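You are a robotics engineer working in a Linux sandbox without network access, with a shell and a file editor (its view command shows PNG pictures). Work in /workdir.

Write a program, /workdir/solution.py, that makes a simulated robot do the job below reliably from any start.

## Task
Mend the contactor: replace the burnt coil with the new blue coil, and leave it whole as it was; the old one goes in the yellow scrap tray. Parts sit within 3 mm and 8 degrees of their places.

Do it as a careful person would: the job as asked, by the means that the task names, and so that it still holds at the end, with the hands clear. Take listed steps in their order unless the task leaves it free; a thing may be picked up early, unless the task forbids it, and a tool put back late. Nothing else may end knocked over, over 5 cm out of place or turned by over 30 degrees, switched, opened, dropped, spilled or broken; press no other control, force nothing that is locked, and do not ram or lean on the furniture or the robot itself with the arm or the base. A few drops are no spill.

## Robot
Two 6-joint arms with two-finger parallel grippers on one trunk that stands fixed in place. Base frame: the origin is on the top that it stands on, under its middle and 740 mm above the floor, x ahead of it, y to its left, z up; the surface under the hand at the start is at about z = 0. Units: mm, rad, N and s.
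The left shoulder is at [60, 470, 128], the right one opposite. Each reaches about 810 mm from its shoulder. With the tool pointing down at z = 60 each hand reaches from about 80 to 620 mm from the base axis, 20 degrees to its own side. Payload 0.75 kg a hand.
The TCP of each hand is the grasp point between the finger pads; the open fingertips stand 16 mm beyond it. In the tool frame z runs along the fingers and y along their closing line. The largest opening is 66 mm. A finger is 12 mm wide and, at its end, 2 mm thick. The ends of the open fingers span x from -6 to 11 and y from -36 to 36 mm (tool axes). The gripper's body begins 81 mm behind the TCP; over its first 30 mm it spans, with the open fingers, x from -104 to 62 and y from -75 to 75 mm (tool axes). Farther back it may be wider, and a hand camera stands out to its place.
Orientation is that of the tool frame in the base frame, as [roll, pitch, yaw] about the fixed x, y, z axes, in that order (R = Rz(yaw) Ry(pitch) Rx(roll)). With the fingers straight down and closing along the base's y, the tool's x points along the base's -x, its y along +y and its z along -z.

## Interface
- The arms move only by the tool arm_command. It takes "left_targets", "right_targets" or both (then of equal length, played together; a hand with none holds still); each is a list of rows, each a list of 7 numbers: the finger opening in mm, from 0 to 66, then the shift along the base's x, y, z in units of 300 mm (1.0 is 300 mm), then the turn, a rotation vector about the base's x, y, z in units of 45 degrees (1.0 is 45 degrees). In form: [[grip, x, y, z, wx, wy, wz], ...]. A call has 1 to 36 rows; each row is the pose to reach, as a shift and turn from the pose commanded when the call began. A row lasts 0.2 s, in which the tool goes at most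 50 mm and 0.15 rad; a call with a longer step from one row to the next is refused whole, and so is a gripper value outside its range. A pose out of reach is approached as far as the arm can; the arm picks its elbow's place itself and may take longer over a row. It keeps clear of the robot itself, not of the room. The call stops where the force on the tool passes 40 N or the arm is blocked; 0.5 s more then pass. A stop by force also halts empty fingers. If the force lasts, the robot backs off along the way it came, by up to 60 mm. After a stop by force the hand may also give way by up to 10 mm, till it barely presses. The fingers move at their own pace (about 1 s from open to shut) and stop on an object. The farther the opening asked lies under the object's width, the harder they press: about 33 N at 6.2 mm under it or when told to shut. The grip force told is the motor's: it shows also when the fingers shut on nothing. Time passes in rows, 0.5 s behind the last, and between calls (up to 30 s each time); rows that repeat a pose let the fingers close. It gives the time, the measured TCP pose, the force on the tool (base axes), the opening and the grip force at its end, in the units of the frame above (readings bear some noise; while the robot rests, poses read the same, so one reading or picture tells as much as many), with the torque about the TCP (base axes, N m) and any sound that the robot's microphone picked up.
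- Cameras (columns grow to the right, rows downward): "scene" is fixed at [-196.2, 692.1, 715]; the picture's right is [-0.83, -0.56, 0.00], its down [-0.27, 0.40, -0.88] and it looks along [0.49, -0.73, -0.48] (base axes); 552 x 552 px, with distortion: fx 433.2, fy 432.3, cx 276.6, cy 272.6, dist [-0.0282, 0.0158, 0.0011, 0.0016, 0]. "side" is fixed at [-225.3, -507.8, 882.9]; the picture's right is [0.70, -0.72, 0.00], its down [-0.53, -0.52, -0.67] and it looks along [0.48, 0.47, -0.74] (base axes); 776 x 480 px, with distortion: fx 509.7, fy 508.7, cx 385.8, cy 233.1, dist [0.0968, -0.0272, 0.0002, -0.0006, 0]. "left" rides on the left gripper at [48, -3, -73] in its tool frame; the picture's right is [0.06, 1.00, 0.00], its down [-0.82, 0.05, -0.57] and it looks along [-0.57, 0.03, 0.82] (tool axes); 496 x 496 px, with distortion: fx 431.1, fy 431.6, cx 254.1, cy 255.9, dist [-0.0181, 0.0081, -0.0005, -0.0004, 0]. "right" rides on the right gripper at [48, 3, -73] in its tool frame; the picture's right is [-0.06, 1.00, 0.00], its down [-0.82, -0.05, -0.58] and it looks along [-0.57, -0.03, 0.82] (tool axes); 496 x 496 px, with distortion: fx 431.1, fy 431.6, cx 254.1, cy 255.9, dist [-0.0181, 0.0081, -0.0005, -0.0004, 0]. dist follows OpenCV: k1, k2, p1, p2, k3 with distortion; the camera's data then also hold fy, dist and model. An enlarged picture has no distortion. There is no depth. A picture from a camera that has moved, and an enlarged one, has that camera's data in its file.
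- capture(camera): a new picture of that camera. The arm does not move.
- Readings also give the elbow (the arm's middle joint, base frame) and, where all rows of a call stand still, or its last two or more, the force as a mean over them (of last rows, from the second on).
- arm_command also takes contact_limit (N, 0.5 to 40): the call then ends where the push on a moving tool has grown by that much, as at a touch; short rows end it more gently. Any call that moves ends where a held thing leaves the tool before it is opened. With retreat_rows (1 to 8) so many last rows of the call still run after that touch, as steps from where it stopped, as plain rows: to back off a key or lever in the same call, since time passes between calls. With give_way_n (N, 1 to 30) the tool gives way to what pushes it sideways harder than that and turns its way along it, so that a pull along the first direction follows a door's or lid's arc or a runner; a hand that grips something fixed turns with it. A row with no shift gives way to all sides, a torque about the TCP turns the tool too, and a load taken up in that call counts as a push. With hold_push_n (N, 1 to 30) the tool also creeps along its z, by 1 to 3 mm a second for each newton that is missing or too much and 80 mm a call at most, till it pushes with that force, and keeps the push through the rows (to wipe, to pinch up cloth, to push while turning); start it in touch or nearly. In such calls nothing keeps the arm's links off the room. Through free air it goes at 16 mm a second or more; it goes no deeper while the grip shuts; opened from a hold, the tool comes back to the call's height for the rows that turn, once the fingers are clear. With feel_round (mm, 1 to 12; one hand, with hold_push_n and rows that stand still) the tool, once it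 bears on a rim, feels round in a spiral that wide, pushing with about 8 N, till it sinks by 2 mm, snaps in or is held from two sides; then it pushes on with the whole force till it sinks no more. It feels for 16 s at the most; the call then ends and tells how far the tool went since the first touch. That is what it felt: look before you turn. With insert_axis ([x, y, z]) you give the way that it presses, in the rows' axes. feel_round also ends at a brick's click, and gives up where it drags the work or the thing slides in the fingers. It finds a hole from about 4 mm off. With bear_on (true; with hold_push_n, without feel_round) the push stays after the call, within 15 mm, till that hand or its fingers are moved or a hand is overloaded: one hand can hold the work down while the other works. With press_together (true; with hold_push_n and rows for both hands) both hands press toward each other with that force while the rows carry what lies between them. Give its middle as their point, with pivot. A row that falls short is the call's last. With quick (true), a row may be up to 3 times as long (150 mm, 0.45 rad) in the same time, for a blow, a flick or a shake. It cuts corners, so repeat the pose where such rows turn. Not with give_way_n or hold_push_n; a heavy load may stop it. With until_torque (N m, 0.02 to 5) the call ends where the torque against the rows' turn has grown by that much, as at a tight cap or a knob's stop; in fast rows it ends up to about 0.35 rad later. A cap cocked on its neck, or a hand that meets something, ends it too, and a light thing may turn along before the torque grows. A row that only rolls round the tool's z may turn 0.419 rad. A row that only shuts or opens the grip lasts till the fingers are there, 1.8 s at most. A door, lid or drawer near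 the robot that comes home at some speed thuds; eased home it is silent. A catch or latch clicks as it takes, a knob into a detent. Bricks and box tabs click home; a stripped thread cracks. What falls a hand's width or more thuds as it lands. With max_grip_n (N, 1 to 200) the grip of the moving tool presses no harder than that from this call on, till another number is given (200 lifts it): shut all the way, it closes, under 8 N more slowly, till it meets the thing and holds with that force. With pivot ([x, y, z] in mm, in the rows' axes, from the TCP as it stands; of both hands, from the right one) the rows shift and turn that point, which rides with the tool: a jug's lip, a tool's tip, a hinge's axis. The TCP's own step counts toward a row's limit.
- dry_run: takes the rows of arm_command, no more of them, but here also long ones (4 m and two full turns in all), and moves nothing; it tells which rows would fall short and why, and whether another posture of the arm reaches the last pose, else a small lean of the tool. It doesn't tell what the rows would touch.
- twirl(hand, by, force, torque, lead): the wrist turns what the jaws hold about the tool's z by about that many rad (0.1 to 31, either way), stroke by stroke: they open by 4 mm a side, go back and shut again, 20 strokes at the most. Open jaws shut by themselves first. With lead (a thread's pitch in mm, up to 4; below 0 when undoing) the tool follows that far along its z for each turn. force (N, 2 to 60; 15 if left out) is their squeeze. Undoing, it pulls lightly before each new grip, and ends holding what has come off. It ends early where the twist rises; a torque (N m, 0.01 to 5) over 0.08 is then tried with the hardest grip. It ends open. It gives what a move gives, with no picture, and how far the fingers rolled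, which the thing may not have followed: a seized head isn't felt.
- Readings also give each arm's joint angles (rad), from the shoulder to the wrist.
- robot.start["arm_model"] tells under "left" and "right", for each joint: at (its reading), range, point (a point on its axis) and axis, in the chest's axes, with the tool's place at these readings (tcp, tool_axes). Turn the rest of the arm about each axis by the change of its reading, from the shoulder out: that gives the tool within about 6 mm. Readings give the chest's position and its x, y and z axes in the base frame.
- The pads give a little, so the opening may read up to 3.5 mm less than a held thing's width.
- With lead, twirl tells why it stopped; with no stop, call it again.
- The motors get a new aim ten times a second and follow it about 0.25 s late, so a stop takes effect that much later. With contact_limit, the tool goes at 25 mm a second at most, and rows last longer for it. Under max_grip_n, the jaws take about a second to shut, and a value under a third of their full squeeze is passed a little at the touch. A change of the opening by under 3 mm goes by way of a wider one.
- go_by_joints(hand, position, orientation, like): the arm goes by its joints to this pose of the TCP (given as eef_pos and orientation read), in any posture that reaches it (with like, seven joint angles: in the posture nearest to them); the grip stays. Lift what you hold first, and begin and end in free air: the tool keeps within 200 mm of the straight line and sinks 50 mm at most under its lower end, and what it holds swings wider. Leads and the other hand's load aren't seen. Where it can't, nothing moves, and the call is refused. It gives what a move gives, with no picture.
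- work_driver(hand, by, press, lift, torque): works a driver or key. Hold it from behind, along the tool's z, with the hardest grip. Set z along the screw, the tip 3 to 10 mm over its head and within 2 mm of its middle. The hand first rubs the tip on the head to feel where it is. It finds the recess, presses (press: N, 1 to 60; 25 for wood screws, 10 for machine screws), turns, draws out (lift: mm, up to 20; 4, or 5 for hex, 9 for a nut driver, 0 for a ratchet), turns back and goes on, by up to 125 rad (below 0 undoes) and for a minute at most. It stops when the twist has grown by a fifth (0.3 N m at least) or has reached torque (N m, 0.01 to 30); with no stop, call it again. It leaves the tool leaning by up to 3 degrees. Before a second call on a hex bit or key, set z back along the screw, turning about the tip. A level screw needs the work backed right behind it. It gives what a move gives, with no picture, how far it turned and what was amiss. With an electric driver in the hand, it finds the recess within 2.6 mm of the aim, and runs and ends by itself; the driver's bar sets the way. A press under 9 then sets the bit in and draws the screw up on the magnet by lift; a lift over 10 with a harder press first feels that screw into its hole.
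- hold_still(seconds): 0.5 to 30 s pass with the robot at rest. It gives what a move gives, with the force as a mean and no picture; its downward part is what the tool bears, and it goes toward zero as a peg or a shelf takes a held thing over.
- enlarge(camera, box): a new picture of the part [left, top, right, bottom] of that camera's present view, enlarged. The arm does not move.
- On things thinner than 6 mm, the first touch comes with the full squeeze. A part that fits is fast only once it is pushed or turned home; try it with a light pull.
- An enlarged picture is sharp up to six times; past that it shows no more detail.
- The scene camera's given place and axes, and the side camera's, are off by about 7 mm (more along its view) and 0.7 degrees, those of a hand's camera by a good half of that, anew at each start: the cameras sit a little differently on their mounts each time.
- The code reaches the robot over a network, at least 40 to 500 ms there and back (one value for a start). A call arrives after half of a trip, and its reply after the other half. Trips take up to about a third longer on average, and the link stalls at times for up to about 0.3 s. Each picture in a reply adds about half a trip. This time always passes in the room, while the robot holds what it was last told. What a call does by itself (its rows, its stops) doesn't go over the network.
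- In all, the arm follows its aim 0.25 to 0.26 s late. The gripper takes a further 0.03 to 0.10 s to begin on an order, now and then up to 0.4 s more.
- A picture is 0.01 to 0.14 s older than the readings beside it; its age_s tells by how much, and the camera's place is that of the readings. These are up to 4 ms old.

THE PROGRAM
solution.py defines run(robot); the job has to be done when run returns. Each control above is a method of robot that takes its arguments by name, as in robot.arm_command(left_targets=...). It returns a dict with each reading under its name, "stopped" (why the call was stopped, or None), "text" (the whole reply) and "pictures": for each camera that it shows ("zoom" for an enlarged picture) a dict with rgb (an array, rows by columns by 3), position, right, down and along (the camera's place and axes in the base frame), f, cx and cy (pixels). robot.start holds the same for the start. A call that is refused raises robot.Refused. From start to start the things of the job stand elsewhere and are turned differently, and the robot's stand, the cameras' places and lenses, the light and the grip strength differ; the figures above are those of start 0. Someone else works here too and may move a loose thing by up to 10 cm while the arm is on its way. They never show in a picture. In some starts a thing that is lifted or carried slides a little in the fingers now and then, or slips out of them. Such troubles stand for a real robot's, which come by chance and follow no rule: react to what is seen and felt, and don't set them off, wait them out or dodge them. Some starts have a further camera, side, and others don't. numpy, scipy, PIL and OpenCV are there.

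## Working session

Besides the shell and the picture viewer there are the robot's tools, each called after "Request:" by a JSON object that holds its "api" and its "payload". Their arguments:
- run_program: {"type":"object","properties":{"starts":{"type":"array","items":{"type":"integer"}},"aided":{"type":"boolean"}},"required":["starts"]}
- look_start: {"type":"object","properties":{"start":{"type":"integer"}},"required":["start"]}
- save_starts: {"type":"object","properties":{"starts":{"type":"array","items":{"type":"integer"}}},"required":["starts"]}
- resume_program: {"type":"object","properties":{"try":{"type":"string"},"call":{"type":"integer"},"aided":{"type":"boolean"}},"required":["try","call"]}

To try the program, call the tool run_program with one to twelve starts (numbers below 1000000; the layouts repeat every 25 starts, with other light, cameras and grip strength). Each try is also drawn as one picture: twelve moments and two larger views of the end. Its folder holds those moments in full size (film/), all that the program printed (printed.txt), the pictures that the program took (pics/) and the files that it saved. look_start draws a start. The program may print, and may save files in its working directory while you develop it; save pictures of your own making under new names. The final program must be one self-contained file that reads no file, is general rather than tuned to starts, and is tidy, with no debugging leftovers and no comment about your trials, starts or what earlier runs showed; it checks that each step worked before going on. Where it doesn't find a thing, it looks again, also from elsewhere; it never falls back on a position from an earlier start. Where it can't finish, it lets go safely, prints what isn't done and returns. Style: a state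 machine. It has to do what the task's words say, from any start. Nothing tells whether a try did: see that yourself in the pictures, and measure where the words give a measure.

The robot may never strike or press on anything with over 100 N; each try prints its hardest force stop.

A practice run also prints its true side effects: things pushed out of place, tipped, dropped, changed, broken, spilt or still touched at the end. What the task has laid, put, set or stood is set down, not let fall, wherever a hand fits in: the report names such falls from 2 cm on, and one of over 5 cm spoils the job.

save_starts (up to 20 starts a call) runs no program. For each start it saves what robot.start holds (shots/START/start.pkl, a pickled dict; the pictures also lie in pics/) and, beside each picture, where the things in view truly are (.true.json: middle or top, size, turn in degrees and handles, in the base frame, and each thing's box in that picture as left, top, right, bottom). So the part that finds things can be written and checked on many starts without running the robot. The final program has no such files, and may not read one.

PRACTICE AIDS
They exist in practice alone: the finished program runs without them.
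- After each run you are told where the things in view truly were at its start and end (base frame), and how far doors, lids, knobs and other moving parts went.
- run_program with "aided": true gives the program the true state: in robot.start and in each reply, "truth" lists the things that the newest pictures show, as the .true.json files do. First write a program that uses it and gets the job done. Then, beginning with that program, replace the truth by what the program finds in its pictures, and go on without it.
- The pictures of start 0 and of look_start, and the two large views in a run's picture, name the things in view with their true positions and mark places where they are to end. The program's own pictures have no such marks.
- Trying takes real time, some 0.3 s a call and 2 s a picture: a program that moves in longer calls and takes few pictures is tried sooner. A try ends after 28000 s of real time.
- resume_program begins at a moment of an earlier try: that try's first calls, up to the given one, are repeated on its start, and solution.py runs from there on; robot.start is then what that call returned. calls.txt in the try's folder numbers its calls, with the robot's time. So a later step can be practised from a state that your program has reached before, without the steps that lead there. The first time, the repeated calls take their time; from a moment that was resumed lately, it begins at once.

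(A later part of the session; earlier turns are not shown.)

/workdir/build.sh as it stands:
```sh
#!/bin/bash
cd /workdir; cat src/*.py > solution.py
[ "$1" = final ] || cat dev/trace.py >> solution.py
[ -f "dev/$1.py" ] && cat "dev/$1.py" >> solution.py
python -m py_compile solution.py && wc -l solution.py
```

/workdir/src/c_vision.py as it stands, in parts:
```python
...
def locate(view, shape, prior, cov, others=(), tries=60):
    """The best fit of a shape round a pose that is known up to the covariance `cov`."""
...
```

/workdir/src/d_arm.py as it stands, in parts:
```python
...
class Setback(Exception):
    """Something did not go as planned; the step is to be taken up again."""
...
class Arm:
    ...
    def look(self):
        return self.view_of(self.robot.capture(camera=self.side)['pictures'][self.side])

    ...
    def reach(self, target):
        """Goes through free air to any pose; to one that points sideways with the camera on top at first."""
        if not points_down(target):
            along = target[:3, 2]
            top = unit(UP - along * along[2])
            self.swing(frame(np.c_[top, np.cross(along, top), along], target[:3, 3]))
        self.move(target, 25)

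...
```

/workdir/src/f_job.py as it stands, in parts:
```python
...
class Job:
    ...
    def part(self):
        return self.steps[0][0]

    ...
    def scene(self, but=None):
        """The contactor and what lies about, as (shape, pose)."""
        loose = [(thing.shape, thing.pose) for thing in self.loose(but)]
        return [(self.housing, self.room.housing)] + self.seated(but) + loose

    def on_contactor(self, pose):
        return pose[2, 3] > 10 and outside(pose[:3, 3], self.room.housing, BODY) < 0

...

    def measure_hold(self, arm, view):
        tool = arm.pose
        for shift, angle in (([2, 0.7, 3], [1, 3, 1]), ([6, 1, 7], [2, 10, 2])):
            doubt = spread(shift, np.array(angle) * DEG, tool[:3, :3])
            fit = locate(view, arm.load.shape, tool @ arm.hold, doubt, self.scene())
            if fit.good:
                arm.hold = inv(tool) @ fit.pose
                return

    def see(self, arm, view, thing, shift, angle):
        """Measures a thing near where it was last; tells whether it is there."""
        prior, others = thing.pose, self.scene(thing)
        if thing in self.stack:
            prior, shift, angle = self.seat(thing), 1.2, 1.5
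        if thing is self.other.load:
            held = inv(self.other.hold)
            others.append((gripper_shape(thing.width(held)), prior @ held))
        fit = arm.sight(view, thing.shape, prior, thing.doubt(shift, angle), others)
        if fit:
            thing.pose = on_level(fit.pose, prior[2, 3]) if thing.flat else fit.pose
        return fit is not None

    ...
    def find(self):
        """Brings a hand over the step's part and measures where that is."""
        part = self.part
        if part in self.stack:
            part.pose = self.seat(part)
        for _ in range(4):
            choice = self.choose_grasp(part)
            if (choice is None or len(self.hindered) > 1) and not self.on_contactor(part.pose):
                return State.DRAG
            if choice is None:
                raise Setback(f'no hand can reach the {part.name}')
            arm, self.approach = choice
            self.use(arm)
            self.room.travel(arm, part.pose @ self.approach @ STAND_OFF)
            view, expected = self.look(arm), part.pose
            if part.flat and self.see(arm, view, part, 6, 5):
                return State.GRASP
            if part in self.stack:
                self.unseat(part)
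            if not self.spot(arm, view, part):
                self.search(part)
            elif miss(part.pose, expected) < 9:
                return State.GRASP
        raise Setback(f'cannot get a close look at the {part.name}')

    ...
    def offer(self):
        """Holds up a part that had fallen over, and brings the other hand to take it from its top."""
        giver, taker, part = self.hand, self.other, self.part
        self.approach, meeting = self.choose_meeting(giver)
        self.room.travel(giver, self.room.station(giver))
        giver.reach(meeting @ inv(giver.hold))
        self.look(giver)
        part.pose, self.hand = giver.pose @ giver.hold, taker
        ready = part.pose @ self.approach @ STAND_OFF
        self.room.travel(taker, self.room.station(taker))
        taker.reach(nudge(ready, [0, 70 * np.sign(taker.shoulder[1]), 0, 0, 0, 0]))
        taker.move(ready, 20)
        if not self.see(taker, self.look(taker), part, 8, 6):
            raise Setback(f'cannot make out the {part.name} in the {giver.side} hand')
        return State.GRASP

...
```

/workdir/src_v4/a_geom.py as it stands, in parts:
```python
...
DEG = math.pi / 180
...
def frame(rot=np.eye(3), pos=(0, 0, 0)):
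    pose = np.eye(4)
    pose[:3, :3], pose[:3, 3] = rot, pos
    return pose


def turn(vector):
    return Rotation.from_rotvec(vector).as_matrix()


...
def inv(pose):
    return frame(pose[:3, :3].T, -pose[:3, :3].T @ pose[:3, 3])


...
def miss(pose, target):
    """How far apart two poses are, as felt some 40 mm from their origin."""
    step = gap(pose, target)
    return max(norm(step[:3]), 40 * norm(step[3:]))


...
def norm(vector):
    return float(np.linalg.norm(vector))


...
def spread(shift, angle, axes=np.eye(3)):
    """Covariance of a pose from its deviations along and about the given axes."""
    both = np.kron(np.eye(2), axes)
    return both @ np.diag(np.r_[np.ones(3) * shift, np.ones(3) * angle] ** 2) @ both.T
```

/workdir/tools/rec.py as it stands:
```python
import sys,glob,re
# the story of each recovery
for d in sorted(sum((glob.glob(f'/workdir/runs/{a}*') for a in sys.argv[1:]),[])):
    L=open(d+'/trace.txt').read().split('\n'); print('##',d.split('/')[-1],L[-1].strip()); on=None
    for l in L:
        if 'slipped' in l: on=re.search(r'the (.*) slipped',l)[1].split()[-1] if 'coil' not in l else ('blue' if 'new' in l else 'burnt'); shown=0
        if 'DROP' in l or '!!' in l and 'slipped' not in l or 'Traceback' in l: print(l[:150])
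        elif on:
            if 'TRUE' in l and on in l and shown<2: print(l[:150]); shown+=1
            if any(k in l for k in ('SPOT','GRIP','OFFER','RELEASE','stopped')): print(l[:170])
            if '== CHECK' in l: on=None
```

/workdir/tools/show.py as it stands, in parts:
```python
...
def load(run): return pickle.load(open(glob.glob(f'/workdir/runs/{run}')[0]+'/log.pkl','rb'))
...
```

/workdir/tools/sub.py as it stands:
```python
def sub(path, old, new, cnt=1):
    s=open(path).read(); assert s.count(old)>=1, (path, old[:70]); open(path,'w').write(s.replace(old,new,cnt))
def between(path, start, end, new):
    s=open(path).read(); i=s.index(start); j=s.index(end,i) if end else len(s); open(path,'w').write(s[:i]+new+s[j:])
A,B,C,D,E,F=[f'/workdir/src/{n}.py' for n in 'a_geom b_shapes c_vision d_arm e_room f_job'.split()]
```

```bash
cd /workdir; python - <<'E'
import sys; sys.path.insert(0,'tools')
from sub import *
between(F,"    def measure_hold(self, arm, view):","    def see(self",'''    def measure_hold(self, arm, view):
        """Fits the load as it was held, or else as if it had slid or swung between the fingers."""
        tool, tight, wide = arm.pose, ([2, 0.7, 3], [1, 3, 1]), ([6, 1, 7], [2, 10, 2])
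        for swing, (shift, angle) in [(0, tight)] + [(swing, wide) for swing in (0, -22, 22, -44, 44)]:
            prior = tool @ frame(turn([0, swing * DEG, 0])) @ arm.hold
            fit = locate(view, arm.load.shape, prior, spread(shift, np.array(angle) * DEG, tool[:3, :3]), self.scene())
            if fit.good and (fit.support > 0.75 or not swing):
                arm.hold = inv(tool) @ fit.pose
                return

''')
sub(F,'''        giver.reach(meeting @ inv(giver.hold))
        self.look(giver)
        part.pose, self.hand = giver.pose @ giver.hold, taker
''','''        hold = giver.hold
        giver.reach(meeting @ inv(hold))
        self.look(giver)
        if miss(hold, giver.hold) > 12:
            raise Setback(f'the {part.name} has swung in the fingers')
        part.pose, self.hand = giver.pose @ giver.hold, taker
        self.hindered.append(part.pose @ self.approach)
''')
sub(F,'''            if (choice is None or len(self.hindered) > 1) and not self.on_contactor(part.pose):
''','''            failed = sum(norm((pose - part.pose)[:3, 3]) < 80 for pose in self.hindered)
            if (choice is None or failed > 1) and not self.on_contactor(part.pose):
''')
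E
./build.sh drop; for s in 69 94 97 99; do python tools/rec.py 032_start$s | cut -c1-170; grep -n "TRUE.*tray" runs/032_start$s/trace.txt | cut -c1-120; done
```

```text
2050 solution.py
## 032_start69 850.6 cpu 242 pictures 132
 163.7 DROP burnt coil (262.1 -219.3 71.0 y-110.2 t1.5)
 171.7       TRUE burnt coil [226.0, -183.0, 22.0] -66.0 90
 171.7   SPOT v32 burnt coil (225.1 -180.3 22.2 y-65.5 t89.6) 20s
 193.6   GRIP right across [ 0.  0. -1.] along [0. 1. 0.] at [ -3.1 -15.5  13. ] gape [66.  10.2] spare 138
 200.5   SPOT v34 burnt coil (224.5 -180.2 22.3 y-65.6 t89.9) 16s
 230.5       TRUE burnt coil [224.0, -183.0, 45.0] -65.0 89
 230.5 == OFFER burnt coil
 272.2 == RELEASE burnt coil
 306.6   GRIP right across [ 0. -1.  0.] along [ 0.  0. -1.] at [-3.   0.  28.5] gape [66. 11.] spare 5
 325.8 DROP nasty burnt coil (250.6 59.9 132.2 y-79.7 t48.4)
 338.6       TRUE burnt coil [351.0, 172.0, 13.0] 163.0 180
 338.6   SPOT v50 burnt coil (344.6 176.6 13.5 y-16.2 t1.1) 20s
 363.3   GRIP left across [0. 1. 0.] along [ 0.  0. -1.] at [ 2.9  0.  28.5] gape [66. 11.] spare 26
 373.0   SPOT v52 burnt coil (345.7 176.6 13.8 y-18.9 t2.1) 12s
 397.3       TRUE burnt coil [350.0, 175.0, 31.0] 163.0 179
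 400.5  l #203 cmd n3 g66 (350.0 175.5 78.9 y160.9 t1.6) o0.0 F [-0.3  0.4  0. ]  stopped in row 3 (left hand): the held thing left the tool; the commanded pose is now th
 407.1       TRUE burnt coil [344.0, 177.0, 13.0] 164.0 180
 407.1   SPOT v56 burnt coil (340.9 184.2 13.6 y-17.6 t1.1) 10s
 424.4   GRIP left across [0. 1. 0.] along [-0.  0. -1.] at [ 3.2  0.  28.5] gape [66. 11.] spare 30
 432.1   SPOT v58 burnt coil (338.7 183.1 13.9 y-17.9 t1.9) 10s
 457.0       TRUE burnt coil [344.0, 182.0, 31.0] 164.0 179
 483.9   GRIP right across [ 0. -1.  0.] along [ 0.  0. -1.] at [-3.   0.  28.5] gape [66. 11.] spare 4
 552.6 DROP new coil (318.5 35.7 58.4 y155.2 t0.4)
 562.0       TRUE new blue coil [321.0, 30.0, 13.0] -33.0 0
 562.0   SPOT v77 new coil (316.7 34.8 13.1 y147.2 t0.2) 17s
 562.0   GRIP right across [0. 1. 0.] along [-0.  0. -1.] at [ 3.   0.  28.5] gape [56.   4.3] spare 6
 585.7   SPOT v78 new coil (317.5 35.0 13.7 y147.3 t0.3) 14s
 616.1       TRUE new blue coil [320.0, 29.0, 27.0] -33.0 1
 668.5 DROP nasty retainer (120.1 -121.2 106.1 y-92.8 t47.6)
 681.0       TRUE white coil retainer [147.0, -120.0, 5.0] -132.0 180
 681.0   SPOT v96 retainer (144.4 -121.4 11.1 y-131.8 t5.7) 14s
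 681.0   GRIP right across [ 0. -1.  0.] along [-0.  0. -1.] at [-2.4  0.  18.8] gape [66.   8.1] spare 63
 699.5   SPOT v97 retainer (144.4 -117.7 4.7 y-131.5 t0.5) 16s
 727.5       TRUE white coil retainer [146.0, -121.0, 26.0] -132.0 179
12:   8.9       TRUE yellow scrap tray [265.0, -266.0, 15.0] -85.0 0
181: 171.7       TRUE yellow scrap tray [268.0, -287.0, 15.0] -91.0 0
## 032_start94 975.1 cpu 334 pictures 141
  71.5 DROP nasty armature (192.4 -19.2 129.9 y-80.8 t49.0)
  83.5       TRUE red armature [229.0, 83.0, 14.0] -107.0 55
  83.5   SPOT v19 armature (225.9 81.7 17.9 y-107.2 t56.2) 19s
  83.5   GRIP left across [0. 0. 1.] along [-0.  1.  0.] at [ 3.3 -9.9 12. ] gape [31.   3.5] spare 82
 117.4   SPOT v20 armature (225.3 85.3 16.3 y-106.6 t53.3) 15s
 146.1       TRUE red armature [229.0, 83.0, 36.0] -107.0 53
 146.1 == OFFER armature
 182.6 == RELEASE armature
 225.2 DROP retainer (249.0 -67.1 63.2 y-89.5 t0.2)
 232.1       TRUE white coil retainer [250.0, -70.0, 51.0] -91.0 0
 232.1   SPOT v34 retainer (248.5 -68.5 52.4 y-90.5 t0.6) 16s
 232.1   GRIP right across [ 0. -1.  0.] along [ 0.  0. -1.] at [-3.1  0.  18.7] gape [66.  10.7] spare 110
 249.4   SPOT v35 retainer (248.5 -68.4 52.5 y-90.7 t0.8) 18s
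 281.9       TRUE white coil retainer [249.0, -71.0, 63.0] -91.0 1
 320.0 DROP nasty burnt coil (242.9 -159.6 145.2 y-101.6 t41.2)
 331.8       TRUE burnt coil [248.0, -326.0, 26.0] 99.0 90
 331.8   SPOT v47 burnt coil no 18s
 351.1   SPOT v48 burnt coil no 15s
 370.2   SPOT v50 burnt coil no 1s
 379.9   SPOT v51 burnt coil (240.6 -315.1 29.7 y-78.8 t89.2) 17s
 401.0   GRIP right across [-1.  0.  0.] along [ 0. -1. -0.] at [ 0.  19.5 10.3] gape [66.   3.1] spare 69
 409.8   SPOT v53 burnt coil (248.2 -323.4 22.7 y-81.2 t90.4) 16s
 409.8   GRIP right across [-1.  0.  0.] along [ 0. -1.  0.] at [ 0.  15.5  9.9] gape [66.   8.1] spare 71
 430.1   SPOT v54 burnt coil (247.9 -323.2 23.1 y-81.5 t89.8) 19s
 461.6 !! Setback('the fingers did not get the burnt coil')
 466.8   SPOT v57 retainer no 1s
 466.8   SPOT v57 armature no 1s
 466.8   SPOT v57 arc cover no 1s
 466.8   SPOT v57 new coil no 0s
 466.8   SPOT v57 scrap tray (265.9 -282.6 15.0 y99.0 t0.0) 1s
 472.3   SPOT v58 burnt coil (247.1 -323.5 23.0 y-82.1 t89.3) 15s
 489.0   GRIP right across [0. 0. 1.] along [-0. -1.  0.] at [-2.3 15.6 13. ] gape [33.   2.7] spare 69
 497.7   SPOT v60 burnt coil (247.6 -322.0 23.4 y-81.1 t91.2) 15s
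 526.4       TRUE burnt coil [248.0, -326.0, 48.0] 99.0 90
 526.4 == OFFER burnt coil
 555.1 == RELEASE burnt coil
 589.9   GRIP right across [ 0. -1.  0.] along [ 0.  0. -1.] at [-3.   0.  28.5] gape [66. 11.] spare 2
 644.8 !! Setback('the new coil is no longer under the hand')
 683.1 DROP nasty new coil (338.0 105.7 102.8 y154.1 t41.2)
 700.9       TRUE new blue coil [308.0, 14.0, 15.0] -54.0 173
 700.9   SPOT v86 new coil (306.3 17.3 15.8 y126.5 t173.0) 16s
 700.9   GRIP left across [-1.  0.  0.] along [0.  0.1 1. ] at [ 0.  -4.9 -2. ] gape [66.   8.1] spare 52
 731.7   SPOT v87 new coil (306.9 16.9 15.6 y126.7 t173.3) 16s
 762.9       TRUE new blue coil [308.0, 14.0, 37.0] -54.0 173
 762.9 == OFFER new coil
 797.3 == RELEASE new coil
 828.8   GRIP right across [ 0. -1.  0.] along [ 0.  0. -1.] at [-3.   0.  28.5] gape [66. 11.] spare 16
11:   8.1       TRUE yellow scrap tray [265.0, -266.0, 15.0] -85.0 0
319: 331.8       TRUE yellow scrap tray [267.0, -285.0, 15.0] -80.0 0
397: 466.8       TRUE yellow scrap tray [268.0, -285.0, 15.0] -81.0 0
465: 526.4       TRUE yellow scrap tray [268.0, -286.0, 15.0] -81.0 0
## 032_start97 770.2 cpu 254 pictures 123
  54.4 DROP nasty new coil (192.7 127.5 89.5 y45.2 t45.7)
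  75.6       TRUE new blue coil [272.0, 195.0, 13.0] 64.0 180
  75.6   SPOT v14 new coil (272.8 189.8 13.7 y64.8 t178.9) 17s
  75.6   GRIP left across [0. 1. 0.] along [-0.  0.  1.] at [-2.7  0.  -2.6] gape [66. 11.] spare 50
 104.2   SPOT v15 new coil (273.6 194.6 13.5 y64.0 t178.9) 14s
 124.7 !! Setback('the fingers do not get to the new coil')
 130.8   SPOT v17 scrap tray no 0s
 132.8   SPOT v18 new coil (273.5 193.9 13.6 y63.8 t178.9) 11s
 132.8   GRIP left across [ 0. -1.  0.] along [0. 0. 1.] at [ 2.7  0.  -2.6] gape [66. 11.] spare 52
 152.1   SPOT v19 new coil (272.7 193.1 13.5 y64.1 t179.0) 11s
 175.0       TRUE new blue coil [271.0, 196.0, 34.0] 64.0 179
 175.0 == OFFER new coil
 207.6 == RELEASE new coil
 255.4 DROP arc cover (196.7 -70.8 106.1 y-90.5 t0.2)
 261.3       TRUE grey arc cover [250.0, -70.0, 91.0] -90.0 0
 261.3   SPOT v33 arc cover (249.9 -74.8 90.9 y-90.0 t1.1) 21s
 261.3   GRIP right across [ 0. -1.  0.] along [ 0.  0. -1.] at [-3.  0. 22.] gape [66.   6.3] spare 93
 284.8   SPOT v34 arc cover (250.3 -74.5 91.1 y-90.1 t0.1) 21s
 316.4       TRUE grey arc cover [250.0, -70.0, 101.0] -90.0 1
 346.2 DROP armature (204.3 -109.9 109.2 y-90.7 t0.1)
 352.1       TRUE red armature [250.0, -69.0, 72.0] -90.0 0
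 352.1   SPOT v44 armature (251.2 -73.2 72.0 y-91.0 t1.2) 16s
 352.1   GRIP right across [ 0. -1.  0.] along [ 0.  0. -1.] at [-3.  0. 22.] gape [66.  14.1] spare 83
 370.2   SPOT v45 armature (250.6 -75.4 75.5 y-90.6 t1.5) 18s
 400.2       TRUE red armature [250.0, -69.0, 90.0] -90.0 1
 491.8 DROP nasty new coil (154.7 57.0 102.9 y99.2 t43.6)
 504.4       TRUE new blue coil [91.0, 86.0, 13.0] -57.0 180
 504.4   SPOT v69 new coil (93.2 82.1 13.4 y122.4 t179.6) 15s
 504.4   GRIP left across [0. 1. 0.] along [-0.  0.  1.] at [-2.9  0.  -2.5] gape [66. 11.] spare 5
 530.0   SPOT v70 new coil (91.2 85.9 13.9 y121.8 t179.4) 16s
 556.6       TRUE new blue coil [91.0, 87.0, 32.0] -57.0 179
 556.6 == OFFER new coil
 588.5 == RELEASE new coil
 619.0   GRIP right across [ 0. -1.  0.] along [ 0.  0. -1.] at [-3.   0.  28.5] gape [66. 11.] spare 22
11:   6.2       TRUE yellow scrap tray [222.0, -230.0, 15.0] -77.0 0
## 032_start99 1008.0 cpu 335 pictures 140
  49.0 DROP nasty new coil (274.6 80.7 94.9 y2.0 t38.7)
  64.5       TRUE new blue coil [296.0, 10.0, 16.0] 132.0 174
  64.5   SPOT v13 new coil (292.8 13.4 17.4 y-47.3 t171.5) 13s
  64.5   GRIP left across [1. 0. 0.] along [ 0.  -0.1  1. ] at [ 0.   4.9 -2. ] gape [66.   8.1] spare 73
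  96.3   SPOT v14 new coil (293.7 11.0 16.6 y-48.0 t174.0) 17s
 139.0       TRUE new blue coil [296.0, 11.0, 34.0] 132.0 174
 139.0 == OFFER new coil
 143.7  l #68 cmd n9 g66 (291.8 3.2 148.5 y42.3 t4.8) o0.0 F [-1.9  4.4 -2.6]  stopped in row 9 (left hand): the held thing left the tool; the commanded pose is now the m
 158.7       TRUE new blue coil [336.0, 112.0, 13.0] -1.0 180
 158.7   SPOT v21 new coil (330.7 114.6 13.4 y-1.2 t179.4) 11s
 158.7   GRIP left across [0. 1. 0.] along [-0.  0.  1.] at [-2.8  0.  -2.5] gape [66. 11.] spare 34
 182.5   SPOT v22 new coil (334.9 110.2 13.4 y-1.2 t179.4) 12s
 210.0       TRUE new blue coil [336.0, 111.0, 33.0] -1.0 180
 210.0 == OFFER new coil
 245.9 == RELEASE new coil
 262.8  r #119 swing (229.1 -248.6 233.6 y-125.2 t4.2) [ 0.9 -0.2  0.   1.8  0.   1.6 -0.1] stopped (right hand): the held thing left the tool; the commanded pose is now 
 269.4       TRUE new blue coil [66.0, -95.0, 22.0] 145.0 90
 269.4   SPOT v31 new coil no 2s
 274.2   SPOT v32 new coil no 3s
 280.2   SPOT v34 new coil (62.8 -94.1 23.4 y145.2 t88.9) 14s
 280.2   GRIP left across [ 0.  0. -1.] along [0.1 1.  0. ] at [ -3.9 -15.3  13. ] gape [66.  19.8] spare 3
 307.3   SPOT v35 new coil (63.3 -93.3 22.1 y144.8 t90.3) 14s
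 338.8       TRUE new blue coil [65.0, -96.0, 49.0] 145.0 90
 338.8 == OFFER new coil
 374.7 == RELEASE new coil
 453.4 DROP nasty armature (374.7 -13.7 76.6 y-89.1 t44.0)
 466.1       TRUE red armature [368.0, -12.0, 14.0] -79.0 55
 466.1   SPOT v56 armature (365.4 -7.8 16.0 y-79.1 t55.7) 13s
 466.1   GRIP right across [ 0.  0. -1.] along [0.4 0.9 0. ] at [-21.   -9.4  12. ] gape [31.   2.5] spare 13
 499.6   SPOT v57 armature (363.4 -7.0 18.2 y-79.6 t54.7) 13s
 525.4       TRUE red armature [369.0, -12.0, 14.0] -79.0 55
 529.2 == OFFER armature
 567.2 == RELEASE armature
 626.6 DROP nasty retainer (186.7 38.7 148.1 y-91.3 t45.3)
 639.4       TRUE white coil retainer [313.0, 106.0, 5.0] -128.0 0
 639.4   SPOT v71 retainer no 15s
 656.9   SPOT v72 retainer no 15s
 676.2   SPOT v74 retainer (308.7 110.0 5.6 y-127.2 t2.4) 12s
 676.2   GRIP left across [0. 1. 0.] along [ 0.  0. -1.] at [ 2.6  0.  18.8] gape [66.   4.8] spare 54
 700.2   SPOT v75 retainer (312.2 107.9 6.5 y-128.1 t5.4) 17s
 730.7       TRUE white coil retainer [312.0, 108.0, 24.0] -128.0 1
 777.5 DROP burnt coil (266.4 -176.7 105.0 y-102.0 t1.1)
 784.4       TRUE burnt coil [196.0, -208.0, 13.0] 18.0 180
 784.4   SPOT v87 burnt coil (194.0 -205.0 13.2 y-162.0 t0.3) 19s
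 805.0   SPOT v88 scrap tray (290.6 -325.5 15.0 y115.4 t0.0) 1s
 809.7   GRIP right across [ 0. -1.  0.] along [-0.  0. -1.] at [-2.9  0.  28.5] gape [66. 11.] spare 125
 813.5   SPOT v90 burnt coil (193.3 -204.8 13.2 y-161.8 t0.4) 17s
 840.5       TRUE burnt coil [195.0, -209.0, 35.0] 18.0 180
12:   7.6       TRUE yellow scrap tray [276.0, -241.0, 15.0] -78.0 0
678: 784.4       TRUE yellow scrap tray [292.0, -329.0, 15.0] -65.0 0
```

```bash
cd /workdir; ./build.sh; cat tools/summ.py | head -30
```

```text
2011 solution.py
import json,pickle,sys
import numpy as np
for s in range(25):
    T=json.load(open(f'shots/{s}/pics/000_scene.true.json'))['things']
    d=pickle.load(open(f'shots/{s}/start.pkl','rb'))
    print('==',s,'L',d['left_eef_pos'],'R',d['right_eef_pos'],'chest',d['chest position'],list(d['pictures']), 'scene',d['pictures']['scene']['position'], 'side',d['pictures']['side']['position'] if 'side' in d['pictures'] else None)
    for t in T:
        if any(k in t['name'] for k in ['coil','arc','yellow scrap','carrier','contact','leaflet','armature']):
            print('    ',t['name'],t.get('centre'),t['size'],t['yaw'],t.get('tilt'))
    print('     others',sorted(set(t['name'] for t in T)))
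```

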